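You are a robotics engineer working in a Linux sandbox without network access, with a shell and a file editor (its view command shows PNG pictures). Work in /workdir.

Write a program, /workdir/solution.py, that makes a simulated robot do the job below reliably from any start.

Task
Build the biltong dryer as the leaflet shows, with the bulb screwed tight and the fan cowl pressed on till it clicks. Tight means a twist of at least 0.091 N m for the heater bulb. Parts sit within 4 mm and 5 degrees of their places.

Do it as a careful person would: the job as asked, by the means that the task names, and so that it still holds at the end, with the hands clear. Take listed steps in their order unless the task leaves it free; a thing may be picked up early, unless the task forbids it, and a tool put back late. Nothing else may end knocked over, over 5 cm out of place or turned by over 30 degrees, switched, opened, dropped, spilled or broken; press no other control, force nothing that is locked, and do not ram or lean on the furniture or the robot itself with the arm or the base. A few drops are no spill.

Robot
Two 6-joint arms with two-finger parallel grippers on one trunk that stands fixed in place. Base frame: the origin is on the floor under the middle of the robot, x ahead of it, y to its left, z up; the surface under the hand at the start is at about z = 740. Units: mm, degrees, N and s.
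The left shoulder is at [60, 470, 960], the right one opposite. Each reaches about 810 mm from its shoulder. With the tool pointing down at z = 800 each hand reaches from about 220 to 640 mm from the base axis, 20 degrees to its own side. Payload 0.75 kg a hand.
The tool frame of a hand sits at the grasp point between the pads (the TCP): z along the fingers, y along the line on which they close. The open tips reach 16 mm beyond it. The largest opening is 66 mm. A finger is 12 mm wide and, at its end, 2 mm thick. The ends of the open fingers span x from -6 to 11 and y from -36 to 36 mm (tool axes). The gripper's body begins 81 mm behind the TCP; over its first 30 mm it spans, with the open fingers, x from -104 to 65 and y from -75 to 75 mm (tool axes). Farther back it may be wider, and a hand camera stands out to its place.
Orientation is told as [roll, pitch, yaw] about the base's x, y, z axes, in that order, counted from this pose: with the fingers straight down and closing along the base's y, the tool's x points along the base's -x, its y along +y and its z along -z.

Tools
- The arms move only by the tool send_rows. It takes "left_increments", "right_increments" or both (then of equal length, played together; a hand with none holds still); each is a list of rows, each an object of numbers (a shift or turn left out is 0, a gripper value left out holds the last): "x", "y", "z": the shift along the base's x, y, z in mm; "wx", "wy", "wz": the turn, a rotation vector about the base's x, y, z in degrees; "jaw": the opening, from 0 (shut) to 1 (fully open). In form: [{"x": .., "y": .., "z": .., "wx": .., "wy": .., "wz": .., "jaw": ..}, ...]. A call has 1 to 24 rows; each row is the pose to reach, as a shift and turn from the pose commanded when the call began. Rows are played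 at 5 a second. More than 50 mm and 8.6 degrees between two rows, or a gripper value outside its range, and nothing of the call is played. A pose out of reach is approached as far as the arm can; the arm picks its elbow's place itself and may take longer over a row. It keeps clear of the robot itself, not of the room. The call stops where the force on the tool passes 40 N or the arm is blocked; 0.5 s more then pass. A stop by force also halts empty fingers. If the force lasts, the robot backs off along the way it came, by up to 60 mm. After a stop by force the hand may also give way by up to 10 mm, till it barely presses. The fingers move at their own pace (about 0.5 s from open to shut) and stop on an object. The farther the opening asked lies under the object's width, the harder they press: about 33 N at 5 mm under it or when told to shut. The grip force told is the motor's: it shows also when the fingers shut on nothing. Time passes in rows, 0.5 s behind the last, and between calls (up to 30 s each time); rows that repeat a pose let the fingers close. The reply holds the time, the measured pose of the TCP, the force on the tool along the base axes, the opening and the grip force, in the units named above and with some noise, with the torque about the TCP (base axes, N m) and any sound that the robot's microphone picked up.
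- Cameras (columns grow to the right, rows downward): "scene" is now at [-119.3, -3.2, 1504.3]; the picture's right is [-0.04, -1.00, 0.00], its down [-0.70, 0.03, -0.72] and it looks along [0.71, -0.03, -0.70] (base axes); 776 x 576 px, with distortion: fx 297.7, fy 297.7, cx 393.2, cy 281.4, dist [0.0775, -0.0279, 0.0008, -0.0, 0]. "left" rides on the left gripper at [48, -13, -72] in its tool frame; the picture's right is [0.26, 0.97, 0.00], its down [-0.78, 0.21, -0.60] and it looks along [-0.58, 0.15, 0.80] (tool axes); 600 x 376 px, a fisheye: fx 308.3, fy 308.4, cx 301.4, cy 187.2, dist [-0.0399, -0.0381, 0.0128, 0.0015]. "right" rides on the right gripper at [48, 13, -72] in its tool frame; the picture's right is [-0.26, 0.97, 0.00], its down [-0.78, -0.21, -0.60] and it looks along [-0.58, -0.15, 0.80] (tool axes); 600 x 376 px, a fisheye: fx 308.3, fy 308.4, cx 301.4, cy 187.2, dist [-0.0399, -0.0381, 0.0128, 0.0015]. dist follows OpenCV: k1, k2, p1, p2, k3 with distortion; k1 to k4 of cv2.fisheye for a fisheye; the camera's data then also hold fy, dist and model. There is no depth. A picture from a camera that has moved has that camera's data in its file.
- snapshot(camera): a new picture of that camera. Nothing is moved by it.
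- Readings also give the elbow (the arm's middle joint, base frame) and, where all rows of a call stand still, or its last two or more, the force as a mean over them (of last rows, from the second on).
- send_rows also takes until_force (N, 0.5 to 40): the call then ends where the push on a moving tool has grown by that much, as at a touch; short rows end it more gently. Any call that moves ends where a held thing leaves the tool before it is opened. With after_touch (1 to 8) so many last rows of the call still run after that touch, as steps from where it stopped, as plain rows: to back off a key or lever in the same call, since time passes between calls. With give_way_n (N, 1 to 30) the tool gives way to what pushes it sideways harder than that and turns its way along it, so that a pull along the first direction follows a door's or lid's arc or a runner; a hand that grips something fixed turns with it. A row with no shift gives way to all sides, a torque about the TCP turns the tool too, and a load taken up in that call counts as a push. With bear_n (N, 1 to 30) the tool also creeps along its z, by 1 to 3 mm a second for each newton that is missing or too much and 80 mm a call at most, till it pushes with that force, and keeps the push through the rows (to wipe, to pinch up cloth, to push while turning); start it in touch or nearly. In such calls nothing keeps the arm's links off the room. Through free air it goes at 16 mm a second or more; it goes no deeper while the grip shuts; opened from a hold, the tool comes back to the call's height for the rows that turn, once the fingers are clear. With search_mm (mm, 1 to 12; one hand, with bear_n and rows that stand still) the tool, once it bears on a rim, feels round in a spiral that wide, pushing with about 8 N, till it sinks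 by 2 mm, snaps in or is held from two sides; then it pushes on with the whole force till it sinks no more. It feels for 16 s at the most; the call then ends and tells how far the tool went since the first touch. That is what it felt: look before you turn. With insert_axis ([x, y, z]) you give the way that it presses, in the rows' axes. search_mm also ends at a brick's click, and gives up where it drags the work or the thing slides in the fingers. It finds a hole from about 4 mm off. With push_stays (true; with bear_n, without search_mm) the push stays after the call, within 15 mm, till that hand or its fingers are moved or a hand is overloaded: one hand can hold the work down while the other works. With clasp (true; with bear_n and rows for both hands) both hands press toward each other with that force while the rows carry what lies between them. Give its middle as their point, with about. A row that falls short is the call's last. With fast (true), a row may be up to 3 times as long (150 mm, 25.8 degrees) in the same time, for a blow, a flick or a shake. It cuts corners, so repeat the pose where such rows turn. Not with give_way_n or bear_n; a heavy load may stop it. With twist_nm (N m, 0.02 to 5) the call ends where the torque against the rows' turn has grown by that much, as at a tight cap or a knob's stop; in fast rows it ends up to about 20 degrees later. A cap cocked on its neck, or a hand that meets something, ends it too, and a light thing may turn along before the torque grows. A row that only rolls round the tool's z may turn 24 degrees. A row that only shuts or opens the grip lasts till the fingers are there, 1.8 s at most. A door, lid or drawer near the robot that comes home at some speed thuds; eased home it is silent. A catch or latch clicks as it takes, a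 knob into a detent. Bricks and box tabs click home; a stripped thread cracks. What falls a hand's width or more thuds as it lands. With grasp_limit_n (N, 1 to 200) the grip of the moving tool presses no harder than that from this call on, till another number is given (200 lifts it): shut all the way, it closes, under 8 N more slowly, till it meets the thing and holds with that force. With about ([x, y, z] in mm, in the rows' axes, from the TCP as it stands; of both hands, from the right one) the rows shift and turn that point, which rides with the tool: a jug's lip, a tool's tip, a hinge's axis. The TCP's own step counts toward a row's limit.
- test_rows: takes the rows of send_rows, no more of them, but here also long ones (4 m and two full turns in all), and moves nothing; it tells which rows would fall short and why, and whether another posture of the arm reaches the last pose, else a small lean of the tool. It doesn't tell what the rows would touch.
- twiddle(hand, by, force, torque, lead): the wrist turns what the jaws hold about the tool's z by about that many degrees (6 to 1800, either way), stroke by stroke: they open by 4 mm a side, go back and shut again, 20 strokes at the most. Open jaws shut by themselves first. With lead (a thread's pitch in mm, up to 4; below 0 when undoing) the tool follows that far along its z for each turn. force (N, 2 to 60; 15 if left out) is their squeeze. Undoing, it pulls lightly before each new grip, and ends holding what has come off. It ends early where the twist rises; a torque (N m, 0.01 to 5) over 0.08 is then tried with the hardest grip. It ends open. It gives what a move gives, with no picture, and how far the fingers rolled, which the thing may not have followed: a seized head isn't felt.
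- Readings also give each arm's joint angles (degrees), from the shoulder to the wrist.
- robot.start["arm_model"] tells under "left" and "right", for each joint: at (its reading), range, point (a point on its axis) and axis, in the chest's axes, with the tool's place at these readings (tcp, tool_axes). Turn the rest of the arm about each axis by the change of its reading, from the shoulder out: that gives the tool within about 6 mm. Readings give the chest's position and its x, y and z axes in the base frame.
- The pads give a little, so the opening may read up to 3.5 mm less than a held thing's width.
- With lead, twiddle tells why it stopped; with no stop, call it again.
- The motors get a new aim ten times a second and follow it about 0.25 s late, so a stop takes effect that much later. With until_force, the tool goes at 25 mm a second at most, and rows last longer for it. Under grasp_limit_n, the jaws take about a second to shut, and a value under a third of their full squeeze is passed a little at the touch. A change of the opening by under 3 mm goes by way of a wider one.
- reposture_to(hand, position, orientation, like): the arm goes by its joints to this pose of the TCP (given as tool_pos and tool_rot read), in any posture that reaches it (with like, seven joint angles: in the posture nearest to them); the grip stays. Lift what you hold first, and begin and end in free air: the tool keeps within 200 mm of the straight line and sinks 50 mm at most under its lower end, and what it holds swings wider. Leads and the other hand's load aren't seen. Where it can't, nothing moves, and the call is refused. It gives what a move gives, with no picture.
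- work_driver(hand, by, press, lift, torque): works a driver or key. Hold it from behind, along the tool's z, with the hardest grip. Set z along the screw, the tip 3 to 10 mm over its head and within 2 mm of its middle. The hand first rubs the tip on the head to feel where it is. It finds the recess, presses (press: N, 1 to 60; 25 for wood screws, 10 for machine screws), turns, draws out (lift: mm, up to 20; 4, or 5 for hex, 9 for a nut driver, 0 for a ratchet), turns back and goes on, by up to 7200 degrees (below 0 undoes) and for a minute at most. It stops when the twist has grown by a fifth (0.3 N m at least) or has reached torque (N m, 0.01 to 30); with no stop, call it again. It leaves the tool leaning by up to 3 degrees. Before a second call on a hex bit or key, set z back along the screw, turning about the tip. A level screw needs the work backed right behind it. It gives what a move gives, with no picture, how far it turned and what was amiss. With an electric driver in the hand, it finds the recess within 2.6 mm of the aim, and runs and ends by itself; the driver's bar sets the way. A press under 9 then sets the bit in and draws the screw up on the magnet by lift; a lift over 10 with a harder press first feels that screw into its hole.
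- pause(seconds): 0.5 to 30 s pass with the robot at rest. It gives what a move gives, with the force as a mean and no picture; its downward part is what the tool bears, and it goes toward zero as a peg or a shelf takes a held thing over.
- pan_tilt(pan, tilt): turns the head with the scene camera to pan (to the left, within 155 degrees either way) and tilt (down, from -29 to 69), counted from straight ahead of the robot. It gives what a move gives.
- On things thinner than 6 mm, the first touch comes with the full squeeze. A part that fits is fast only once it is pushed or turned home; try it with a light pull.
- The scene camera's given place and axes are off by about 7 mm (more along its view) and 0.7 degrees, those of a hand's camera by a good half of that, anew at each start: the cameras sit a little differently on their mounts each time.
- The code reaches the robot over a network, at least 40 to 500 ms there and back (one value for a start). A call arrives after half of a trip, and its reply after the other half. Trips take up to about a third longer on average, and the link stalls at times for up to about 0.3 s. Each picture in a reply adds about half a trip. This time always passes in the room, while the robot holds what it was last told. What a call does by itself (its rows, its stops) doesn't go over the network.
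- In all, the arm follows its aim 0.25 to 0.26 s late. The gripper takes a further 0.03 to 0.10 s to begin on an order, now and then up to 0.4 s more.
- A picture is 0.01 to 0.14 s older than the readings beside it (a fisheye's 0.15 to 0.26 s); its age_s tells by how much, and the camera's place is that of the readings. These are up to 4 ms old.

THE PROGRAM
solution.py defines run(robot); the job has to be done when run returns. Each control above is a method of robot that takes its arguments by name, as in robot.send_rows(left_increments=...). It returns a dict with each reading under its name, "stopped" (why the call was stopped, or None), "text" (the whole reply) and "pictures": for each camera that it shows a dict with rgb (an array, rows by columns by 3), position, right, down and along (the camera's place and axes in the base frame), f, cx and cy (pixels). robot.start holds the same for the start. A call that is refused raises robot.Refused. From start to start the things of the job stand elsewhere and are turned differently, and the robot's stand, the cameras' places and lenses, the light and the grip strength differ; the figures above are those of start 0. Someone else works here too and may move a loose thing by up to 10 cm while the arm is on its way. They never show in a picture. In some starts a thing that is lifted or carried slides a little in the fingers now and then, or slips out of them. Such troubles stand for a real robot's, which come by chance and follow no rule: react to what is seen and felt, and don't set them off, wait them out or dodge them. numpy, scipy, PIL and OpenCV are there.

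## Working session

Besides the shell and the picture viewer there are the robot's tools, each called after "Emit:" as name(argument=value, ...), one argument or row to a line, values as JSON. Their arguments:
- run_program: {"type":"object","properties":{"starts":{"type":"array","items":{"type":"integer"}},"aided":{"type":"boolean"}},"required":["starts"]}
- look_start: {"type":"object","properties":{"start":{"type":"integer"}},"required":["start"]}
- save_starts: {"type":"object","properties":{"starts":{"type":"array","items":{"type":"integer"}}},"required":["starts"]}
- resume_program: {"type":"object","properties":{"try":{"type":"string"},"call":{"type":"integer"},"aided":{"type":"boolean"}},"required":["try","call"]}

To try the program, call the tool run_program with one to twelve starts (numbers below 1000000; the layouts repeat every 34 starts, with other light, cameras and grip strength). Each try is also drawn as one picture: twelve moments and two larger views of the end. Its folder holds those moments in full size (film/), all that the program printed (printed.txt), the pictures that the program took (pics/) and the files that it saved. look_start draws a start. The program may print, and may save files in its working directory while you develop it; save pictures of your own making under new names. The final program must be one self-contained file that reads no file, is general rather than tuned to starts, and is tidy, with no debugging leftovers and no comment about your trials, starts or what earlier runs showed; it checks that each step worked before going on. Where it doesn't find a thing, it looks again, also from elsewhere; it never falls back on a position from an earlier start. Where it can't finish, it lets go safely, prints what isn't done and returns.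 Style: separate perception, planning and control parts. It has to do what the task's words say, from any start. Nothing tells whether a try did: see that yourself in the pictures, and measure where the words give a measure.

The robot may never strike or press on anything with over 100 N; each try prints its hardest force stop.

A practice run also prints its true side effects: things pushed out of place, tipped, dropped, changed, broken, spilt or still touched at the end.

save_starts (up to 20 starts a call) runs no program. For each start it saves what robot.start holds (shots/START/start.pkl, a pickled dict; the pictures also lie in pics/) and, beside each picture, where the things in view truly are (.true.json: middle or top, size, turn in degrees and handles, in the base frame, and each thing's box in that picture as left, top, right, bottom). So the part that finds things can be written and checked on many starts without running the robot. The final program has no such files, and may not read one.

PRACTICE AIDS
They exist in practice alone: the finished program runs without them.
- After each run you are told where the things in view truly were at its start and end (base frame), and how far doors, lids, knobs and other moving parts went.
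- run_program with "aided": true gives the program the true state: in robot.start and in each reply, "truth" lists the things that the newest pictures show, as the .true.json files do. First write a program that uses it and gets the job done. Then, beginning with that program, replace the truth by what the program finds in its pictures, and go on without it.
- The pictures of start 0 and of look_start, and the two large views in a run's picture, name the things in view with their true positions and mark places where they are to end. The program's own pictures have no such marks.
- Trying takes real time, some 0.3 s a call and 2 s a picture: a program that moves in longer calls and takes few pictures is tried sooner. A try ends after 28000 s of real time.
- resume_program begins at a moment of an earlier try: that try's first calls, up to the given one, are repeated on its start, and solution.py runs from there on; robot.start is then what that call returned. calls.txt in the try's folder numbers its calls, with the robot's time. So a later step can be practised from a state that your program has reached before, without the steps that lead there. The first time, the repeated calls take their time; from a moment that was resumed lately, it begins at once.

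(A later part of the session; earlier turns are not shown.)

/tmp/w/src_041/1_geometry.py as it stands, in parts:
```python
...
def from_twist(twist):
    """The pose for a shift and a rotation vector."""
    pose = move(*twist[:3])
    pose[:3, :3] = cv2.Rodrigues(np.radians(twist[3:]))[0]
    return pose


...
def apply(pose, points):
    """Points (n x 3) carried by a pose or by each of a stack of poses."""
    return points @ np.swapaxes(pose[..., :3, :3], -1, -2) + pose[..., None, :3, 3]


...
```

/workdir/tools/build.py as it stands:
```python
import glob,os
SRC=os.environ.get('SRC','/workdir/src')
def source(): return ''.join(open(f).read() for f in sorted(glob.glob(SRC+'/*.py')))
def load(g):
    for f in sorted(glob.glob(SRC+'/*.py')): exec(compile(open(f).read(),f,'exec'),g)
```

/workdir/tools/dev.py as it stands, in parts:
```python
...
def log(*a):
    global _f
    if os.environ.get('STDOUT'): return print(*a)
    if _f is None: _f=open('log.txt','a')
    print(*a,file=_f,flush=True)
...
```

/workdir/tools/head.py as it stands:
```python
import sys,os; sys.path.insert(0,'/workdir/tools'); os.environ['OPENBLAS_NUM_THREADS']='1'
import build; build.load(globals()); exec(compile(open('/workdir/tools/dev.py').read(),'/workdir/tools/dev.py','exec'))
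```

Emit:
run_program(
  starts=[68,73,74,91,95,102,103,104,105,106,107,108],
  aided=true,
)

```text
start 68: the program ran to its end; ended at 1212 s after 586 calls; force stops 0; side effects: bd post3 is still touched; picture: runs/041_start68/film.png
truly, at the start (base frame, mm): dryer base middle [495.0, 11.0, 765.0], turned -88.0 degrees; corner post middle [585.0, -200.0, 845.0], turned -90.0 degrees; corner post middle [585.0, -260.0, 845.0], turned -90.0 degrees; corner post middle [585.0, -320.0, 845.0], turned -90.0 degrees; corner post middle [585.0, -380.0, 845.0], turned -90.0 degrees; notched pane middle [649.0, 240.0, 837.0], turned -80.0 degrees; mesh panel middle [571.0, 226.0, 837.0], turned -80.0 degrees; notched pane middle [689.0, 247.0, 837.0], turned -80.0 degrees; mesh panel middle [610.0, 233.0, 837.0], turned -80.0 degrees; hanging rod middle [648.0, -123.0, 745.0], turned 85.0 degrees; hanging rod middle [524.0, -183.0, 745.0], turned 92.0 degrees; hanging rod middle [368.0, -274.0, 745.0], turned 105.0 degrees; bulb shield middle [416.0, -459.0, 773.0], turned -170.0 degrees; drip dish middle [335.0, -81.0, 749.0], turned -174.0 degrees; drip dish middle [331.0, -333.0, 749.0], turned -14.0 degrees; dryer lid middle [387.0, 274.0, 754.0], turned -95.0 degrees
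truly, at the end (base frame, mm): dryer base middle [388.0, 25.0, 765.0], turned -7.0 degrees; corner post middle [585.0, -200.0, 845.0], turned -90.0 degrees; corner post middle [585.0, -260.0, 845.0], turned -90.0 degrees; corner post middle [585.0, -320.0, 845.0], turned -90.0 degrees; corner post middle [469.0, 57.0, 872.0], turned -95.0 degrees; notched pane middle [649.0, 240.0, 837.0], turned -80.0 degrees; mesh panel middle [571.0, 226.0, 837.0], turned -80.0 degrees; notched pane middle [689.0, 247.0, 837.0], turned -80.0 degrees; mesh panel middle [610.0, 233.0, 837.0], turned -80.0 degrees; hanging rod middle [648.0, -123.0, 745.0], turned 85.0 degrees; hanging rod middle [524.0, -183.0, 745.0], turned 92.0 degrees; hanging rod middle [368.0, -274.0, 745.0], turned 105.0 degrees; bulb shield middle [416.0, -459.0, 773.0], turned -170.0 degrees; drip dish middle [492.0, -541.0, 749.0], turned 135.0 degrees; drip dish middle [331.0, -333.0, 749.0], turned -14.0 degrees; dryer lid middle [387.0, 274.0, 754.0], turned -95.0 degrees
Trouble: the post doesn't go in
EXC TimeoutError('dev limit')

start 73: the program ran to its end; ended at 1169 s after 619 calls; force stops 0; side effects: bd post2 is still touched; picture: runs/041_start73/film.png
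truly, at the start (base frame, mm): dryer base middle [654.0, 195.0, 765.0], turned 175.0 degrees; corner post middle [551.0, -85.0, 845.0], turned -78.0 degrees; corner post middle [563.0, -144.0, 845.0], turned -78.0 degrees; corner post middle [576.0, -202.0, 845.0], turned -78.0 degrees; corner post middle [589.0, -261.0, 845.0], turned -78.0 degrees; notched pane middle [565.0, 411.0, 837.0], turned -66.0 degrees; mesh panel middle [492.0, 379.0, 837.0], turned -66.0 degrees; notched pane middle [602.0, 427.0, 837.0], turned -66.0 degrees; mesh panel middle [528.0, 395.0, 837.0], turned -66.0 degrees; hanging rod middle [404.0, 133.0, 745.0], turned 148.0 degrees; hanging rod middle [422.0, 22.0, 745.0], turned -133.0 degrees; hanging rod middle [239.0, -384.0, 745.0], turned 99.0 degrees; bulb shield middle [386.0, -298.0, 773.0], turned 4.0 degrees; drip dish middle [526.0, 5.0, 749.0], turned 71.0 degrees; drip dish middle [491.0, -364.0, 749.0], turned 15.0 degrees; dryer lid middle [326.0, 400.0, 754.0], turned -98.0 degrees
truly, at the end (base frame, mm): dryer base middle [360.0, 53.0, 765.0], turned 176.0 degrees; corner post middle [454.0, 101.0, 843.0], turned -94.0 degrees; corner post middle [275.0, 114.0, 843.0], turned -4.0 degrees; corner post middle [284.0, 18.0, 872.0], turned -4.0 degrees; corner post middle [589.0, -261.0, 845.0], turned -78.0 degrees; notched pane middle [565.0, 411.0, 837.0], turned -66.0 degrees; mesh panel middle [492.0, 379.0, 837.0], turned -66.0 degrees; notched pane middle [602.0, 427.0, 837.0], turned -66.0 degrees; mesh panel middle [528.0, 395.0, 837.0], turned -66.0 degrees; hanging rod middle [602.0, 616.0, 745.0], turned -1.0 degrees; hanging rod middle [239.0, -384.0, 745.0], turned 99.0 degrees; bulb shield middle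 [386.0, -298.0, 773.0], turned 4.0 degrees; drip dish middle [526.0, 5.0, 749.0], turned 71.0 degrees; drip dish middle [491.0, -364.0, 749.0], turned 15.0 degrees; dryer lid middle [326.0, 400.0, 754.0], turned -98.0 degrees; dryer fan middle [591.0, -359.0, 752.0], turned -178.0 degrees
EXC TimeoutError('dev limit')

start 74: the program ran to its end; ended at 1176 s after 581 calls; force stops 0; side effects: bd post3 is still touched; picture: runs/041_start74/film.png
truly, at the start (base frame, mm): dryer base middle [433.0, 130.0, 765.0], turned -89.0 degrees; corner post middle [564.0, -95.0, 845.0], turned -78.0 degrees; corner post middle [577.0, -154.0, 845.0], turned -78.0 degrees; corner post middle [590.0, -213.0, 845.0], turned -78.0 degrees; corner post middle [602.0, -271.0, 845.0], turned -78.0 degrees; notched pane middle [528.0, 417.0, 837.0], turned -83.0 degrees; mesh panel middle [448.0, 407.0, 837.0], turned -83.0 degrees; notched pane middle [567.0, 422.0, 837.0], turned -83.0 degrees; mesh panel middle [488.0, 412.0, 837.0], turned -83.0 degrees; hanging rod middle [306.0, -278.0, 745.0], turned 69.0 degrees; hanging rod middle [256.0, -73.0, 763.0], turned 125.0 degrees; hanging rod middle [596.0, 137.0, 745.0], turned -157.0 degrees; bulb shield middle [507.0, -434.0, 773.0], turned 170.0 degrees; drip dish middle [252.0, -85.0, 749.0], turned -12.0 degrees; drip dish middle [292.0, -195.0, 749.0], turned 0.0 degrees; dryer lid middle [321.0, 422.0, 754.0], turned -87.0 degrees
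truly, at the end (base frame, mm): dryer base middle [344.0, 79.0, 765.0], turned -104.0 degrees; corner post middle [375.0, -21.0, 843.0], turned -104.0 degrees; corner post middle [577.0, -154.0, 845.0], turned -78.0 degrees; corner post middle [590.0, -213.0, 845.0], turned -78.0 degrees; corner post middle [285.0, 16.0, 863.0], turned -16.0 degrees; notched pane middle [528.0, 417.0, 837.0], turned -83.0 degrees; mesh panel middle [448.0, 407.0, 837.0], turned -83.0 degrees; notched pane middle [567.0, 422.0, 837.0], turned -83.0 degrees; mesh panel middle [488.0, 412.0, 837.0], turned -83.0 degrees; hanging rod middle [306.0, -278.0, 745.0], turned 69.0 degrees; hanging rod middle [256.0, -73.0, 763.0], turned 125.0 degrees; hanging rod middle [596.0, 137.0, 745.0], turned -157.0 degrees; bulb shield middle [507.0, -434.0, 773.0], turned 170.0 degrees; drip dish middle [252.0, -85.0, 749.0], turned -12.0 degrees; drip dish middle [292.0, -195.0, 749.0], turned 0.0 degrees; dryer lid middle [321.0, 422.0, 754.0], turned -87.0 degrees
Trouble: the post doesn't go in
EXC TimeoutError('dev limit')

start 91: the program ran to its end; ended at 928 s after 444 calls; force stops 0; side effects: none; picture: runs/041_start91/film.png
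truly, at the start (base frame, mm): dryer base middle [422.0, 93.0, 765.0], turned -92.0 degrees; corner post middle [573.0, -69.0, 845.0], turned -88.0 degrees; corner post middle [576.0, -129.0, 845.0], turned -88.0 degrees; corner post middle [578.0, -189.0, 845.0], turned -88.0 degrees; corner post middle [581.0, -249.0, 845.0], turned -88.0 degrees; notched pane middle [586.0, 416.0, 837.0], turned -59.0 degrees; mesh panel middle [518.0, 375.0, 837.0], turned -59.0 degrees; notched pane middle [620.0, 437.0, 837.0], turned -59.0 degrees; mesh panel middle [552.0, 396.0, 837.0], turned -59.0 degrees; hanging rod middle [274.0, 182.0, 745.0], turned -126.0 degrees; hanging rod middle [619.0, 105.0, 745.0], turned 2.0 degrees; hanging rod middle [534.0, 119.0, 745.0], turned -86.0 degrees; bulb shield middle [434.0, -334.0, 773.0], turned 44.0 degrees; drip dish middle [281.0, -121.0, 749.0], turned -3.0 degrees; drip dish middle [264.0, -399.0, 749.0], turned 30.0 degrees; dryer lid middle [355.0, 422.0, 754.0], turned -82.0 degrees
truly, at the end (base frame, mm): dryer base middle [374.0, 73.0, 765.0], turned -101.0 degrees; corner post middle [572.0, -41.0, 845.0], turned -87.0 degrees; corner post middle [574.0, -101.0, 845.0], turned -87.0 degrees; corner post middle [577.0, -161.0, 845.0], turned -87.0 degrees; corner post middle [584.0, -300.0, 772.0], turned 93.0 degrees; notched pane middle [586.0, 416.0, 837.0], turned -59.0 degrees; mesh panel middle [518.0, 375.0, 837.0], turned -59.0 degrees; notched pane middle [620.0, 437.0, 837.0], turned -59.0 degrees; mesh panel middle [552.0, 396.0, 837.0], turned -59.0 degrees; hanging rod middle [274.0, 182.0, 745.0], turned -126.0 degrees; hanging rod middle [619.0, 105.0, 745.0], turned 2.0 degrees; hanging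 rod middle [534.0, 119.0, 745.0], turned -86.0 degrees; bulb shield middle [434.0, -334.0, 773.0], turned 44.0 degrees; drip dish middle [281.0, -121.0, 749.0], turned -3.0 degrees; drip dish middle [264.0, -399.0, 749.0], turned 30.0 degrees; dryer lid middle [355.0, 422.0, 754.0], turned -82.0 degrees
Trouble: the post doesn't go in
Trouble: the post isn't where it was
Trouble: the post stand is nowhere to be seen
EXC KeyError(<<run_path>.Kind object at 0x7f670e685a90>)

start 95: the program ran to its end; ended at 1210 s after 673 calls; force stops 0; side effects: bd post2 is still touched; picture: runs/041_start95/film.png
truly, at the start (base frame, mm): dryer base middle [505.0, 110.0, 765.0], turned 166.0 degrees; corner post middle [527.0, -83.0, 845.0], turned -85.0 degrees; corner post middle [533.0, -143.0, 845.0], turned -85.0 degrees; corner post middle [539.0, -202.0, 845.0], turned -85.0 degrees; corner post middle [544.0, -262.0, 845.0], turned -85.0 degrees; notched pane middle [575.0, 381.0, 837.0], turned -75.0 degrees; mesh panel middle [498.0, 361.0, 837.0], turned -75.0 degrees; notched pane middle [614.0, 391.0, 837.0], turned -75.0 degrees; mesh panel middle [537.0, 371.0, 837.0], turned -75.0 degrees; hanging rod middle [392.0, -237.0, 751.0], turned 51.0 degrees; hanging rod middle [224.0, -48.0, 745.0], turned 99.0 degrees; hanging rod middle [279.0, -115.0, 763.0], turned -95.0 degrees; bulb shield middle [274.0, -370.0, 773.0], turned 152.0 degrees; drip dish middle [260.0, 34.0, 749.0], turned 99.0 degrees; drip dish middle [263.0, -126.0, 749.0], turned 2.0 degrees; dryer lid middle [315.0, 378.0, 754.0], turned 101.0 degrees
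truly, at the end (base frame, mm): dryer base middle [359.0, 91.0, 765.0], turned -178.0 degrees; corner post middle [447.0, 149.0, 843.0], turned -89.0 degrees; corner post middle [267.0, 143.0, 843.0], turned 2.0 degrees; corner post middle [274.0, 40.0, 867.0], turned 2.0 degrees; corner post middle [544.0, -262.0, 845.0], turned -85.0 degrees; notched pane middle [575.0, 381.0, 837.0], turned -75.0 degrees; mesh panel middle [498.0, 361.0, 837.0], turned -75.0 degrees; notched pane middle [614.0, 391.0, 837.0], turned -75.0 degrees; mesh panel middle [537.0, 371.0, 837.0], turned -75.0 degrees; hanging rod middle [392.0, -237.0, 751.0], turned 51.0 degrees; hanging rod middle [224.0, -48.0, 745.0], turned 99.0 degrees; hanging rod middle [279.0, -115.0, 763.0], turned -95.0 degrees; bulb shield middle [274.0, -370.0, 773.0], turned 152.0 degrees; drip dish middle [392.0, 642.0, 749.0], turned 180.0 degrees; drip dish middle [263.0, -126.0, 749.0], turned 2.0 degrees; dryer lid middle [315.0, 378.0, 754.0], turned 101.0 degrees
EXC TimeoutError('dev limit')

start 102: the program ran to its end; ended at 1323 s after 672 calls; force stops 0; side effects: bd post3 is still touched; picture: runs/041_start102/film.png
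truly, at the start (base frame, mm): dryer base middle [495.0, 11.0, 765.0], turned -88.0 degrees; corner post middle [585.0, -200.0, 845.0], turned -90.0 degrees; corner post middle [585.0, -260.0, 845.0], turned -90.0 degrees; corner post middle [585.0, -320.0, 845.0], turned -90.0 degrees; corner post middle [585.0, -380.0, 845.0], turned -90.0 degrees; notched pane middle [649.0, 240.0, 837.0], turned -80.0 degrees; mesh panel middle [570.0, 227.0, 837.0], turned -80.0 degrees; notched pane middle [689.0, 247.0, 837.0], turned -80.0 degrees; mesh panel middle [610.0, 233.0, 837.0], turned -80.0 degrees; hanging rod middle [648.0, -123.0, 745.0], turned 85.0 degrees; hanging rod middle [524.0, -183.0, 745.0], turned 92.0 degrees; hanging rod middle [368.0, -274.0, 745.0], turned 105.0 degrees; bulb shield middle [416.0, -459.0, 773.0], turned -170.0 degrees; drip dish middle [335.0, -81.0, 749.0], turned -174.0 degrees; drip dish middle [331.0, -333.0, 749.0], turned -14.0 degrees; dryer lid middle [387.0, 274.0, 754.0], turned -95.0 degrees
truly, at the end (base frame, mm): dryer base middle [381.0, 18.0, 765.0], turned -96.0 degrees; corner post middle [585.0, -200.0, 845.0], turned -90.0 degrees; corner post middle [585.0, -260.0, 845.0], turned -90.0 degrees; corner post middle [585.0, -320.0, 845.0], turned -90.0 degrees; corner post middle [428.0, 126.0, 860.0], turned -98.0 degrees; notched pane middle [649.0, 240.0, 837.0], turned -80.0 degrees; mesh panel middle [570.0, 227.0, 837.0], turned -80.0 degrees; notched pane middle [689.0, 247.0, 837.0], turned -80.0 degrees; mesh panel middle [610.0, 233.0, 837.0], turned -80.0 degrees; hanging rod middle [648.0, -123.0, 745.0], turned 85.0 degrees; hanging rod middle [524.0, -183.0, 745.0], turned 92.0 degrees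; hanging rod middle [368.0, -274.0, 745.0], turned 105.0 degrees; bulb shield middle [416.0, -459.0, 773.0], turned -170.0 degrees; drip dish middle [387.0, 70.0, 777.0], turned 84.0 degrees; drip dish middle [377.0, -35.0, 777.0], turned 84.0 degrees; dryer lid middle [387.0, 274.0, 754.0], turned -95.0 degrees
Trouble: the base slipped out of the fingers
Trouble: the base slipped out of the fingers
Trouble: the base slipped out of the fingers
EXC TimeoutError('dev limit')

start 103: the program ran to its end; ended at 1237 s after 682 calls; force stops 0; side effects: bd post3 is still touched; picture: runs/041_start103/film.png
truly, at the start (base frame, mm): dryer base middle [681.0, 255.0, 765.0], turned 139.0 degrees; corner post middle [522.0, -3.0, 845.0], turned -85.0 degrees; corner post middle [527.0, -63.0, 845.0], turned -85.0 degrees; corner post middle [532.0, -123.0, 845.0], turned -85.0 degrees; corner post middle [537.0, -182.0, 845.0], turned -85.0 degrees; notched pane middle [578.0, 529.0, 837.0], turned -70.0 degrees; mesh panel middle [503.0, 501.0, 837.0], turned -70.0 degrees; notched pane middle [616.0, 542.0, 837.0], turned -70.0 degrees; mesh panel middle [540.0, 515.0, 837.0], turned -70.0 degrees; hanging rod middle [563.0, -249.0, 745.0], turned 8.0 degrees; hanging rod middle [385.0, 115.0, 745.0], turned -64.0 degrees; hanging rod middle [441.0, 9.0, 762.0], turned -91.0 degrees; bulb shield middle [483.0, -320.0, 773.0], turned 105.0 degrees; drip dish middle [420.0, 196.0, 749.0], turned -41.0 degrees; drip dish middle [295.0, -85.0, 749.0], turned -13.0 degrees; dryer lid middle [349.0, 385.0, 754.0], turned -99.0 degrees
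truly, at the end (base frame, mm): dryer base middle [367.0, 124.0, 765.0], turned -175.0 degrees; corner post middle [522.0, -3.0, 845.0], turned -85.0 degrees; corner post middle [527.0, -63.0, 845.0], turned -85.0 degrees; corner post middle [532.0, -123.0, 845.0], turned -85.0 degrees; corner post middle [252.0, 193.0, 864.0], turned -89.0 degrees; notched pane middle [578.0, 529.0, 837.0], turned -70.0 degrees; mesh panel middle [503.0, 501.0, 837.0], turned -70.0 degrees; notched pane middle [616.0, 542.0, 837.0], turned -70.0 degrees; mesh panel middle [540.0, 515.0, 837.0], turned -70.0 degrees; hanging rod middle [563.0, -249.0, 745.0], turned 8.0 degrees; hanging rod middle [497.0, 337.0, 745.0], turned 29.0 degrees; hanging rod middle [293.0, 640.0, 745.0], turned -121.0 degrees; bulb shield middle [483.0, -320.0, 773.0], turned 105.0 degrees; drip dish middle [314.0, 119.0, 777.0], turned 5.0 degrees; drip dish middle [421.0, 128.0, 777.0], turned 5.0 degrees; dryer lid middle [349.0, 385.0, 754.0], turned -99.0 degrees
EXC TimeoutError('dev limit')

start 104: the program ran to its end; ended at 1267 s after 546 calls; force stops 0; side effects: none; picture: runs/041_start104/film.png
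truly, at the start (base frame, mm): dryer base middle [654.0, 190.0, 765.0], turned 101.0 degrees; corner post middle [535.0, -50.0, 845.0], turned -90.0 degrees; corner post middle [535.0, -110.0, 845.0], turned -90.0 degrees; corner post middle [535.0, -170.0, 845.0], turned -90.0 degrees; corner post middle [535.0, -230.0, 845.0], turned -90.0 degrees; notched pane middle [595.0, 452.0, 837.0], turned -94.0 degrees; mesh panel middle [515.0, 457.0, 837.0], turned -94.0 degrees; notched pane middle [635.0, 449.0, 837.0], turned -94.0 degrees; mesh panel middle [555.0, 454.0, 837.0], turned -94.0 degrees; hanging rod middle [243.0, 59.0, 745.0], turned 112.0 degrees; hanging rod middle [455.0, -326.0, 745.0], turned 179.0 degrees; hanging rod middle [272.0, 185.0, 745.0], turned 46.0 degrees; bulb shield middle [636.0, -185.0, 773.0], turned -109.0 degrees; drip dish middle [273.0, 119.0, 749.0], turned 141.0 degrees; drip dish middle [362.0, -316.0, 749.0], turned -158.0 degrees; dryer lid middle [344.0, 470.0, 754.0], turned -89.0 degrees
truly, at the end (base frame, mm): dryer base middle [389.0, 118.0, 765.0], turned -170.0 degrees; corner post middle [535.0, -50.0, 845.0], turned -90.0 degrees; corner post middle [535.0, -110.0, 845.0], turned -90.0 degrees; corner post middle [535.0, -170.0, 845.0], turned -90.0 degrees; corner post middle [475.0, -280.0, 835.0], turned -91.0 degrees; notched pane middle [595.0, 452.0, 837.0], turned -94.0 degrees; mesh panel middle [515.0, 457.0, 837.0], turned -94.0 degrees; notched pane middle [635.0, 449.0, 837.0], turned -94.0 degrees; mesh panel middle [555.0, 454.0, 837.0], turned -94.0 degrees; hanging rod middle [243.0, 59.0, 745.0], turned 112.0 degrees; hanging rod middle [455.0, -326.0, 745.0], turned 179.0 degrees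; hanging rod middle [592.0, 248.0, 745.0], turned 133.0 degrees; bulb shield middle [390.0, 119.0, 808.0], turned -82.0 degrees; drip dish middle [441.0, 128.0, 777.0], turned -170.0 degrees; drip dish middle [337.0, 109.0, 777.0], turned -170.0 degrees; dryer lid middle [351.0, 416.0, 754.0], turned -91.0 degrees
Trouble: the cowl slipped out of the fingers
Trouble: the dish slipped out of the fingers
Trouble: the rod slipped out of the fingers
Trouble: the bulb slipped out of the fingers
Trouble: the dish isn't where it was
Trouble: the dish slipped out of the fingers
Trouble: the post slipped out of the fingers
Trouble: the shield slipped out of the fingers
Trouble: the fan slipped out of the fingers
Trouble: the left arm was stopped: injected

start 105: the program ran to its end; ended at 1512 s after 607 calls; force stops 0; side effects: bd cowl is still touched; picture: runs/041_start105/film.png
truly, at the start (base frame, mm): dryer base middle [526.0, 78.0, 765.0], turned 9.0 degrees; corner post middle [589.0, -113.0, 845.0], turned -92.0 degrees; corner post middle [587.0, -173.0, 845.0], turned -92.0 degrees; corner post middle [585.0, -233.0, 845.0], turned -92.0 degrees; corner post middle [583.0, -293.0, 845.0], turned -92.0 degrees; notched pane middle [643.0, 326.0, 837.0], turned -79.0 degrees; mesh panel middle [564.0, 310.0, 837.0], turned -79.0 degrees; notched pane middle [682.0, 334.0, 837.0], turned -79.0 degrees; mesh panel middle [603.0, 318.0, 837.0], turned -79.0 degrees; hanging rod middle [335.0, -188.0, 763.0], turned 119.0 degrees; hanging rod middle [669.0, -259.0, 745.0], turned -106.0 degrees; hanging rod middle [501.0, -147.0, 761.0], turned 89.0 degrees; bulb shield middle [563.0, -389.0, 773.0], turned -81.0 degrees; drip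 dish middle [368.0, -434.0, 749.0], turned -97.0 degrees; drip dish middle [314.0, -184.0, 749.0], turned 13.0 degrees; dryer lid middle [370.0, 335.0, 754.0], turned -85.0 degrees
truly, at the end (base frame, mm): dryer base middle [395.0, 69.0, 765.0], turned -7.0 degrees; corner post middle [590.0, -113.0, 845.0], turned -91.0 degrees; corner post middle [589.0, -173.0, 845.0], turned -91.0 degrees; corner post middle [589.0, -233.0, 845.0], turned -91.0 degrees; corner post middle [325.0, -83.0, 835.0], turned -74.0 degrees; notched pane middle [643.0, 326.0, 837.0], turned -79.0 degrees; mesh panel middle [564.0, 310.0, 837.0], turned -79.0 degrees; notched pane middle [682.0, 334.0, 837.0], turned -79.0 degrees; mesh panel middle [603.0, 318.0, 837.0], turned -79.0 degrees; hanging rod middle [492.0, -505.0, 745.0], turned 16.0 degrees; hanging rod middle [350.0, -262.0, 745.0], turned -105.0 degrees; hanging rod middle [501.0, -147.0, 761.0], turned 89.0 degrees; bulb shield middle [396.0, 70.0, 808.0], turned -59.0 degrees; drip dish middle [449.0, 62.0, 777.0], turned -7.0 degrees; drip dish middle [341.0, 75.0, 777.0], turned -8.0 degrees; dryer lid middle [370.0, 335.0, 754.0], turned -85.0 degrees
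Trouble: the cowl slipped out of the fingers
Trouble: the right arm was stopped: injected
Trouble: the dish slipped out of the fingers
Trouble: the dish slipped out of the fingers
Trouble: the dish isn't where it was
Trouble: the shield slipped out of the fingers
Trouble: the post slipped out of the fingers
Trouble: the rod slipped out of the fingers
Trouble: the rod isn't where it was
Trouble: the fan slipped out of the fingers
EXC TimeoutError('dev limit')

start 106: the program ran to its end; ended at 916 s after 358 calls; force stops 18, the hardest at 40 N; side effects: bd post2 is still touched; bd post stand is still touched; picture: runs/041_start106/film.png
truly, at the start (base frame, mm): dryer base middle [541.0, 18.0, 765.0], turned 4.0 degrees; corner post middle [569.0, -189.0, 845.0], turned -99.0 degrees; corner post middle [559.0, -249.0, 845.0], turned -99.0 degrees; corner post middle [550.0, -308.0, 845.0], turned -99.0 degrees; corner post middle [540.0, -367.0, 845.0], turned -99.0 degrees; notched pane middle [535.0, 323.0, 837.0], turned -96.0 degrees; mesh panel middle [456.0, 332.0, 837.0], turned -96.0 degrees; notched pane middle [575.0, 319.0, 837.0], turned -96.0 degrees; mesh panel middle [495.0, 327.0, 837.0], turned -96.0 degrees; hanging rod middle [328.0, -230.0, 745.0], turned -75.0 degrees; hanging rod middle [641.0, -200.0, 745.0], turned 94.0 degrees; hanging rod middle [324.0, -373.0, 763.0], turned 92.0 degrees; bulb shield middle [289.0, -510.0, 773.0], turned 177.0 degrees; drip dish middle [320.0, 88.0, 749.0], turned -66.0 degrees; drip dish middle [302.0, -349.0, 749.0], turned -3.0 degrees; dryer lid middle [330.0, 311.0, 754.0], turned -91.0 degrees
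truly, at the end (base frame, mm): dryer base middle [375.0, 90.0, 765.0], turned 0.0 degrees; corner post middle [320.0, -96.0, 754.0], turned -19.0 degrees; corner post middle [289.0, 233.0, 776.0], turned 90.0 degrees; corner post middle [551.0, -310.0, 872.0], turned -98.0 degrees; corner post middle [634.0, -49.0, 750.0], turned 172.0 degrees; notched pane middle [535.0, 323.0, 837.0], turned -96.0 degrees; mesh panel middle [456.0, 332.0, 837.0], turned -96.0 degrees; notched pane middle [575.0, 319.0, 837.0], turned -96.0 degrees; mesh panel middle [495.0, 327.0, 837.0], turned -96.0 degrees; hanging rod middle [331.0, -229.0, 745.0], turned -75.0 degrees; hanging rod middle [641.0, -200.0, 745.0], turned 94.0 degrees; hanging rod middle [324.0, -373.0, 763.0], turned 92.0 degrees; bulb shield middle [289.0, -510.0, 773.0], turned 177.0 degrees; drip dish middle [588.0, 520.0, 749.0], turned 60.0 degrees; drip dish middle [302.0, -349.0, 749.0], turned -3.0 degrees; dryer lid middle [330.0, 311.0, 754.0], turned -91.0 degrees
Trouble: the post slipped out of the fingers
Trouble: the post slipped out of the fingers
Trouble: the post slipped out of the fingers
Trouble: the right arm doesn't reach the place
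Trouble: a hand is still full
Trouble: a hand is still full
Trouble: a hand is still full
Trouble: a hand is still full
Trouble: a hand is still full
Trouble: a hand is still full
EXC Trouble('a hand is still full')

start 107: the program ran to its end; ended at 1512 s after 538 calls; force stops 0; side effects: none; picture: runs/041_start107/film.png
truly, at the start (base frame, mm): dryer base middle [654.0, 195.0, 765.0], turned 175.0 degrees; corner post middle [551.0, -85.0, 845.0], turned -78.0 degrees; corner post middle [563.0, -144.0, 845.0], turned -78.0 degrees; corner post middle [576.0, -202.0, 845.0], turned -78.0 degrees; corner post middle [589.0, -261.0, 845.0], turned -78.0 degrees; notched pane middle [565.0, 411.0, 837.0], turned -66.0 degrees; mesh panel middle [492.0, 379.0, 837.0], turned -66.0 degrees; notched pane middle [602.0, 427.0, 837.0], turned -66.0 degrees; mesh panel middle [528.0, 395.0, 837.0], turned -66.0 degrees; hanging rod middle [404.0, 133.0, 745.0], turned 148.0 degrees; hanging rod middle [422.0, 22.0, 745.0], turned -133.0 degrees; hanging rod middle [239.0, -384.0, 745.0], turned 99.0 degrees; bulb shield middle [386.0, -298.0, 773.0], turned 4.0 degrees; drip dish middle [526.0, 5.0, 749.0], turned 71.0 degrees; drip dish middle [491.0, -364.0, 749.0], turned 15.0 degrees; dryer lid middle [326.0, 400.0, 754.0], turned -98.0 degrees
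truly, at the end (base frame, mm): dryer base middle [358.0, 130.0, 765.0], turned 175.0 degrees; corner post middle [452.0, 177.0, 843.0], turned -96.0 degrees; corner post middle [263.0, 83.0, 843.0], turned -5.0 degrees; corner post middle [215.0, 36.0, 750.0], turned 178.0 degrees; corner post middle [442.0, 67.0, 843.0], turned -94.0 degrees; notched pane middle [565.0, 411.0, 837.0], turned -66.0 degrees; mesh panel middle [274.0, 209.0, 821.0], turned 84.0 degrees; notched pane middle [602.0, 427.0, 837.0], turned -66.0 degrees; mesh panel middle [527.0, 399.0, 837.0], turned -66.0 degrees; hanging rod middle [426.0, 577.0, 745.0], turned 179.0 degrees; hanging rod middle [581.0, 638.0, 745.0], turned -15.0 degrees; hanging rod middle [239.0, -384.0, 745.0], turned 99.0 degrees; bulb shield middle [386.0, -298.0, 773.0], turned 4.0 degrees; drip dish middle [526.0, 5.0, 749.0], turned 71.0 degrees; drip dish middle [491.0, -364.0, 749.0], turned 15.0 degrees; dryer lid middle [326.0, 400.0, 754.0], turned -98.0 degrees
Trouble: the post slipped out of the fingers
Trouble: the post slipped out of the fingers
Trouble: the mesh panel slipped out of the fingers
Trouble: the mesh panel is nowhere to be seen
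Trouble: a post isn't seen in its socket
EXC TimeoutError('dev limit')

start 108: the program ran to its end; ended at 1096 s after 385 calls; force stops 0; side effects: none; picture: runs/041_start108/film.png
truly, at the start (base frame, mm): dryer base middle [433.0, 130.0, 765.0], turned -89.0 degrees; corner post middle [564.0, -95.0, 845.0], turned -78.0 degrees; corner post middle [577.0, -154.0, 845.0], turned -78.0 degrees; corner post middle [589.0, -213.0, 845.0], turned -78.0 degrees; corner post middle [602.0, -271.0, 845.0], turned -78.0 degrees; notched pane middle [528.0, 417.0, 837.0], turned -83.0 degrees; mesh panel middle [448.0, 407.0, 837.0], turned -83.0 degrees; notched pane middle [567.0, 422.0, 837.0], turned -83.0 degrees; mesh panel middle [488.0, 412.0, 837.0], turned -83.0 degrees; hanging rod middle [306.0, -278.0, 745.0], turned 69.0 degrees; hanging rod middle [256.0, -73.0, 763.0], turned 125.0 degrees; hanging rod middle [596.0, 137.0, 745.0], turned -158.0 degrees; bulb shield middle [507.0, -434.0, 773.0], turned 170.0 degrees; drip dish middle [252.0, -85.0, 749.0], turned -12.0 degrees; drip dish middle [292.0, -195.0, 749.0], turned 0.0 degrees; dryer lid middle [321.0, 421.0, 754.0], turned -87.0 degrees
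truly, at the end (base frame, mm): dryer base middle [356.0, 111.0, 765.0], turned -111.0 degrees; corner post middle [321.0, 102.0, 782.0], turned 103.0 degrees; corner post middle [487.0, -176.0, 778.0], turned -78.0 degrees; corner post middle [35.0, -188.0, 56.0], turned -71.0 degrees; corner post middle [373.0, 435.0, 819.0], turned -177.0 degrees; notched pane middle [528.0, 417.0, 837.0], turned -83.0 degrees; mesh panel middle [451.0, 407.0, 837.0], turned -83.0 degrees; notched pane middle [567.0, 422.0, 837.0], turned -83.0 degrees; mesh panel middle [488.0, 412.0, 837.0], turned -83.0 degrees; hanging rod middle [367.0, -337.0, 745.0], turned 50.0 degrees; hanging rod middle [327.0, -69.0, 755.0], turned -171.0 degrees; hanging rod middle [596.0, 137.0, 745.0], turned -158.0 degrees; bulb shield middle [507.0, -434.0, 773.0], turned 170.0 degrees; drip dish middle [252.0, -85.0, 749.0], turned -12.0 degrees; drip dish middle [315.0, -210.0, 749.0], turned 11.0 degrees; dryer lid middle [317.0, 421.0, 754.0], turned -87.0 degrees
Trouble: the post slipped out of the fingers
Trouble: the post slipped out of the fingers
Trouble: the post slipped out of the fingers
Trouble: the post can't be made out in the hand
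Trouble: a hand is still full
Trouble: the post isn't where it was
Trouble: the post can't be taken anywhere
Trouble: the post can't be taken anywhere
Trouble: the post can't be taken anywhere
Trouble: the post can't be taken anywhere
Trouble: the post can't be taken anywhere
Trouble: the post can't be taken anywhere
EXC Trouble("the post can't be taken anywhere")
```

```bash
cd /workdir; for f in runs/041*/log.txt; do echo -n "${f:14:3} "; grep BENCH $f | awk '{printf "%s%s:%s/%s ", $2, ($4<0?"i":"o"), $6,$8}'; echo; done; grep -h "BENCH D" runs/041*/log.txt | cut -c7-
```

```text
102 D1i:1/3 D2i:1/3 D0i:1/4 D1o:0/3 D2o:1/3 D0o:1/4 D1i:1/3 D2i:1/3 D0i:1/4 D1o:0/3 D2o:1/3 D0o:1/4 V0i:1/3 V1i:0/5 V3i:0/2 V2i:1/3 V0o:1/4 V1o:0/3 V3o:1/2 
103 D1i:1/3 D2i:1/3 D0i:0/5 D1o:0/3 D2o:1/3 D0o:1/4 D1i:1/3 D2i:1/3 D0i:0/5 D1o:1/3 D2o:0/3 D0o:0/5 V0i:1/4 V1i:0/3 V3i:0/2 V2i:0/3 V0o:0/3 V1o:0/5 V3o:0/2 
104 
105 
106 
107 
108 
68/ V0i:1/3 V1i:0/5 V3i:0/2 V2i:0/3 V0o:1/4 V1o:0/3 V3o:0/2 V2o:0/3 
73/ V0i:0/5 V1i:0/5 V3i:1/2 V2i:0/5 V0o:1/3 V1o:1/3 V3o:1/2 V2o:0/3 V0i:0/5 V1i:0/3 V3i:0/2 V2i:1/3 V0o:1/3 V1o:1/3 V3o:0/2 V2o:1/3 V0i:1/3 V1i:0/3 V3i:0/2 V2i:1/3 V0o:1/3 V1o:1/3 
74/ V0i:0/3 V1i:0/3 V3i:1/2 V2i:0/3 V0i:1/3 V1i:0/3 V3i:1/2 V2i:0/3 V0i:0/3 V1i:1/3 V3i:0/2 V2i:0/3 V0o:1/3 V1o:0/5 V3o:0/2 
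91/ V0i:1/3 V1i:0/3 V3i:1/2 V2i:0/3 V0o:1/3 V1o:1/3 V3o:0/2 V2o:0/3 
95/ V0i:1/3 V1i:0/5 V3i:1/2 V2i:0/5 V0o:1/3 V1o:1/3 V3o:1/2 V2o:1/3 V0i:0/3 V1i:0/3 V3i:0/2 V2i:0/3 V0o:0/5 V1o:0/5 V3o:0/2 V2o:0/5 V0i:0/3 V1i:0/3 V3i:0/2 
D1 out -1.0 ok 1 sights 3 calls 10 at 189 rise 1.0 [382.0, 71.0, 777.0] yaw 84.0 tilt 0
D2 out -1.0 ok 1 sights 3 calls 22 at 200 rise 1.7 [382.0, 72.0, 778.0] yaw 85.0 tilt 1
D0 out -1.0 ok 1 sights 4 calls 16 at 223 rise 1.3 [382.0, 71.0, 778.0] yaw 85.0 tilt 1
D1 out 1.0 ok 0 sights 3 calls 10 at 240 rise 5.0 [382.0, 70.0, 781.0] yaw 85.0 tilt 2
D2 out 1.0 ok 1 sights 3 calls 22 at 251 rise 1.5 [382.0, 71.0, 778.0] yaw 85.0 tilt 2
D0 out 1.0 ok 1 sights 4 calls 18 at 274 rise 1.3 [384.0, 69.0, 778.0] yaw 85.0 tilt 1
D1 out -1.0 ok 1 sights 3 calls 16 at 328 rise 0.7 [374.0, -38.0, 777.0] yaw 84.0 tilt 0
D2 out -1.0 ok 1 sights 3 calls 29 at 345 rise 1.5 [374.0, -38.0, 778.0] yaw 84.0 tilt 1
D0 out -1.0 ok 1 sights 4 calls 16 at 375 rise 1.5 [373.0, -39.0, 778.0] yaw 84.0 tilt 1
D1 out 1.0 ok 0 sights 3 calls 10 at 392 rise 5.9 [374.0, -38.0, 782.0] yaw 84.0 tilt 1
D2 out 1.0 ok 1 sights 3 calls 19 at 403 rise 1.0 [374.0, -39.0, 778.0] yaw 84.0 tilt 1
D0 out 1.0 ok 1 sights 4 calls 17 at 423 rise 1.0 [376.0, -36.0, 778.0] yaw 85.0 tilt 1
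D1 out -1.0 ok 1 sights 3 calls 10 at 175 rise 1.0 [309.0, 124.0, 777.0] yaw 4.0 tilt 0
D2 out -1.0 ok 1 sights 3 calls 19 at 186 rise 1.6 [310.0, 123.0, 778.0] yaw 4.0 tilt 1
D0 out -1.0 ok 0 sights 5 calls 20 at 206 rise 5.2 [306.0, 126.0, 781.0] yaw 4.0 tilt 1
D1 out 1.0 ok 0 sights 3 calls 12 at 227 rise 5.7 [310.0, 123.0, 782.0] yaw 4.0 tilt 1
D2 out 1.0 ok 1 sights 3 calls 14 at 240 rise 1.5 [310.0, 124.0, 778.0] yaw 4.0 tilt 1
D0 out 1.0 ok 1 sights 4 calls 17 at 255 rise 1.1 [311.0, 122.0, 778.0] yaw 4.0 tilt 1
D1 out -1.0 ok 1 sights 3 calls 14 at 325 rise 3.6 [423.0, 129.0, 781.0] yaw 5.0 tilt 2
D2 out -1.0 ok 1 sights 3 calls 26 at 340 rise 1.0 [420.0, 130.0, 778.0] yaw 5.0 tilt 1
D0 out -1.0 ok 0 sights 5 calls 20 at 367 rise 3.7 [416.0, 133.0, 781.0] yaw 6.0 tilt 1
D1 out 1.0 ok 1 sights 3 calls 10 at 388 rise 0.8 [420.0, 130.0, 778.0] yaw 5.0 tilt 1
D2 out 1.0 ok 0 sights 3 calls 30 at 399 rise 4.1 [421.0, 129.0, 781.0] yaw 6.0 tilt 1
D0 out 1.0 ok 0 sights 5 calls 27 at 430 rise 4.5 [425.0, 126.0, 782.0] yaw 5.0 tilt 1
```

```bash
cd /workdir; cat > tools/posts2.py <<'E'
import os; os.environ['STDOUT']='1'
exec(open('/workdir/tools/head.py').read())
import re,glob
V=lambda s: np.array([float(x) for x in re.search(r'\[(.*?)\]',s)[1].split()])
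for f in sorted(glob.glob('/workdir/runs/%s*/log.txt'%sys.argv[1])):
    out=None
    for l in open(f):
        if l.startswith('TAKE post'): print(f.split('/')[3][9:],l.split('[]')[-1].strip()[:14])
        if l.startswith('TRY V'): s=V(l); out=[]; k=0
        if out is None: continue
        if 'SIGHT' in l or 'CARRIED' in l:
            v=V(l); c=l.strip()[0]; k+=1
            p=(apply(from_twist(v),np.r_[10*s,0][None])[0]-np.r_[10*s,0])*np.r_[s,1]
            if k>2: out.append('%s(%.1f,%.1f,%.1f|%.1f)'%(c if abs(v[3:5]).max()>6 else 'F',*p,v[5]))
        if l.startswith('BENCH'):
            w=l.split()
            if w[1] in sys.argv[2:]: print(' ',w[1],w[3],'OK' if w[5]=='1' else '--',w[11],*out)
            out=None
E
python tools/posts2.py 041 V0 V1 | cut -c1-170
```

```text
102 right tilt 59 
  V0 -1.0 OK 488 C(4.6,2.7,17.4|-0.1) S(-0.9,-1.0,18.6|-0.2) F(-2.5,-2.5,-0.7|-0.2)
  V1 -1.0 -- 507 C(3.4,3.6,22.1|-0.0) S(-4.0,0.5,23.4|0.0) S(1.4,2.6,23.4|-0.1) S(0.8,5.0,23.6|0.1)
  V0 0.3 OK 578 C(5.9,-0.4,17.3|-0.0) S(-2.9,-1.7,18.8|-0.1) S(-1.2,-1.5,18.2|-0.1) F(0.9,-0.8,2.6|0.2)
  V1 0.3 -- 600 C(6.3,-0.9,18.3|-0.4) S(-2.2,-1.5,19.7|-0.5) F(12.6,0.2,26.4|-0.1)
103 right tilt 52 
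  V0 -0.9 OK 496 C(2.8,5.4,17.0|0.4) S(1.9,2.2,17.9|0.8) S(0.3,-0.3,20.4|0.3) F(-0.4,-1.1,-0.9|-0.2)
  V1 -0.9 -- 516 C(2.3,6.3,17.6|0.5) S(-0.2,-0.9,19.4|0.7) F(-3.4,-11.9,22.5|-0.8)
  V0 0.4 -- 585 C(-0.0,5.3,18.9|0.0) S(-1.4,-0.7,20.5|-0.1) F(1.2,0.0,3.3|-0.1)
  V1 0.4 -- 601 C(2.9,8.5,23.3|-0.3) S(3.0,8.5,23.7|-0.3) S(3.5,8.0,23.7|-0.2) S(3.7,9.2,23.6|-0.0)
104 right tilt 22 
105 right tilt 22 
106 right tilt 75 
106 right tilt 37 
106 right tilt 45 
106 TAKE post [ 55
106 TAKE post [ 55
106 TAKE post [ 55
106 TAKE post [ 55
106 TAKE post [ 55
106 TAKE post [ 55
106 TAKE post [ 55
107 right tilt 45 
107 left tilt 67 r
107 right tilt 29 
107 TAKE post [251
107 right tilt 29 
107 TAKE post [268
108 right tilt 45 
108 right tilt 45 
108 right tilt 29 
108 right tilt 29 
108 TAKE post [385
108 TAKE post [278
108 TAKE post [ 32
108 TAKE post [280
68 right tilt 59 
  V0 -1.0 OK 117 C(1.3,4.8,19.0|-0.1) S(-0.3,-0.8,19.9|-0.1) F(-1.2,-1.6,-0.3|-0.3)
  V1 -1.0 -- 130 C(3.0,5.8,21.9|0.0) S(0.7,0.5,23.0|0.1) S(2.5,2.1,24.0|-0.1) S(3.3,4.6,24.6|-0.2)
  V0 0.2 OK 206 C(-0.2,4.6,19.0|-0.1) S(-2.9,-0.4,20.2|-0.3) S(-1.8,-1.5,18.9|-0.6) F(0.5,0.2,0.7|-0.2)
  V1 0.2 -- 221 C(-0.9,4.2,18.6|-0.3) S(-1.6,-0.9,20.0|-0.4) F(3.6,11.7,25.4|-0.2)
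68 right tilt 59 
73 left tilt 75 r
  V0 -1.0 -- 133 C(2.1,3.7,22.2|-0.0) S(0.2,0.7,22.6|0.1) S(-0.1,1.9,23.1|-0.2) S(-0.6,1.0,22.6|0.1)
  V1 -1.0 -- 156 C(5.1,3.4,24.4|-0.3) S(4.8,3.3,24.1|-0.0) S(4.4,2.9,24.0|-0.1) S(4.0,2.9,24.0|-0.0)
  V0 1.0 OK 222 C(3.7,4.0,18.0|0.0) S(1.2,-1.3,19.6|-0.1) F(1.6,1.5,1.3|-0.1)
  V1 1.0 OK 237 C(3.4,4.7,18.8|-0.2) S(1.6,-1.4,20.3|-0.6) F(0.9,3.5,1.1|0.2)
73 right tilt 37 
  V0 -0.5 -- 321 C(-1.3,3.4,18.8|-0.5) S(-3.9,-3.9,20.2|-1.1) S(3.2,-0.8,23.8|-0.1) S(3.2,-0.5,23.7|-0.8)
  V1 -0.5 -- 340 C(-2.0,5.0,18.5|0.0) S(-1.4,-0.8,19.2|-0.1) F(5.0,-17.0,24.4|-0.1)
  V0 0.5 OK 390 C(1.7,4.0,16.3|0.2) S(-1.1,-0.9,17.1|0.2) F(1.1,1.3,2.8|0.1)
  V1 0.5 OK 409 C(0.1,4.5,20.0|-0.2) S(-1.1,0.6,20.4|-0.1) F(-0.1,1.3,0.6|-0.2)
73 right tilt 29 
  V0 -0.4 OK 523 C(-0.4,3.2,18.9|0.0) S(-1.3,0.2,19.5|-0.3) F(0.3,-2.6,1.5|-0.2)
  V1 -0.4 -- 535 C(-1.1,5.2,18.6|-0.1) S(-1.6,0.2,19.6|-0.4) F(5.6,-18.2,24.8|-0.3)
  V0 0.9 OK 588 C(0.2,4.8,18.4|-0.2) S(-0.6,-1.1,19.2|-0.0) F(-0.4,0.1,-0.1|-0.3)
  V1 0.9 OK 600 C(0.3,5.6,19.4|-0.3) S(-0.8,-0.7,20.1|-0.3) F(-0.5,0.3,-0.4|-0.2)
74 right tilt 52 
  V0 -0.5 -- 86 C(5.1,2.6,16.7|0.2) S(-0.8,0.0,18.7|0.5) F(-10.3,1.3,22.7|-0.1)
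  V1 -0.5 -- 103 C(4.9,1.7,17.3|0.0) S(-0.9,0.4,19.2|0.2) F(-7.6,6.6,23.3|-0.2)
  V0 -0.5 OK 163 C(6.2,1.7,17.1|0.3) S(-1.9,-0.8,19.0|0.9) F(-1.3,1.0,1.6|0.1)
  V1 -0.5 -- 176 C(4.9,1.7,16.9|0.1) S(-0.9,0.8,19.0|0.3) F(-11.6,6.2,23.3|-0.1)
74 right tilt 45 
74 right tilt 29 
  V0 -0.6 -- 443 C(4.3,1.0,18.3|0.1) S(-0.1,-0.6,19.1|-0.1) F(-18.1,1.5,23.6|-0.4)
  V1 -0.6 OK 454 C(6.3,-0.2,19.3|-0.0) S(0.2,-0.4,20.4|-0.1) F(-1.5,0.2,0.5|0.1)
  V0 0.8 OK 507 C(5.7,3.0,19.5|0.2) S(-1.3,0.4,21.6|0.4) F(-0.3,0.6,-0.3|0.1)
  V1 0.8 -- 519 C(7.5,1.8,21.4|-0.4) S(0.2,0.9,22.3|-0.4) S(0.4,1.7,23.0|-0.5) S(1.3,2.7,23.8|-0.2)
91 right tilt 82 
  V0 -0.9 OK 69 C(5.4,-0.3,16.8|-0.0) S(-1.8,-1.8,18.5|0.6) F(-2.8,-1.5,-0.0|0.3)
  V1 -0.9 -- 81 C(5.9,0.9,18.4|-0.0) S(-2.1,-2.2,19.9|0.6) F(-11.3,1.1,22.7|0.4)
  V0 0.4 OK 144 C(5.4,0.4,18.8|-0.3) S(-1.7,-0.1,19.9|-0.1) F(0.5,2.1,0.5|0.5)
  V1 0.4 OK 156 C(4.1,0.9,18.7|-0.2) S(-2.1,1.5,19.7|-0.3) F(0.4,2.6,-0.0|0.1)
91 right tilt 75 
95 left tilt 67 r
  V0 -1.0 OK 101 C(1.9,4.0,19.7|-0.2) S(-0.5,-0.6,21.7|-0.4) F(-2.6,-1.2,2.1|-0.1)
  V1 -1.0 -- 120 C(2.0,3.5,22.8|-0.2) S(1.2,1.0,23.4|-0.1) S(1.5,1.2,23.6|-0.3) S(1.4,1.3,23.6|-0.4)
  V0 1.0 OK 202 C(3.7,3.8,19.2|-0.0) S(0.8,-0.4,20.5|0.2) F(1.4,1.6,0.2|0.1)
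  V1 1.0 OK 222 C(2.7,4.6,19.7|-0.0) S(0.4,-0.4,21.1|0.4) F(-0.6,2.2,0.8|-0.2)
95 right tilt 37 
  V0 -0.4 -- 374 C(0.4,4.3,18.0|-0.0) S(-1.4,0.0,20.4|-0.6) F(4.8,-12.1,23.9|-0.2)
  V1 -0.4 -- 386 C(0.1,5.1,16.6|0.1) S(-1.4,-1.3,18.7|-0.3) F(6.3,-12.8,23.2|-0.1)
  V0 0.4 -- 431 C(-0.0,7.6,22.5|0.0) S(0.1,7.1,23.7|0.1) S(1.7,8.5,23.6|-0.2) S(3.2,8.6,23.8|0.1)
  V1 0.4 -- 454 C(2.8,7.2,20.7|0.1) S(2.6,0.4,22.5|0.2) S(1.8,0.9,22.6|-0.2) S(2.2,1.5,23.2|-0.1)
95 right tilt 29 
  V0 -0.9 -- 613 C(1.4,4.6,17.3|0.1) S(-0.1,-0.3,19.0|0.2) F(-4.2,-17.0,23.6|-0.3)
  V1 -0.9 -- 632 C(2.5,5.1,19.2|0.3) S(0.5,-0.6,20.9|0.4) F(-3.6,-16.1,22.8|-1.0)
```

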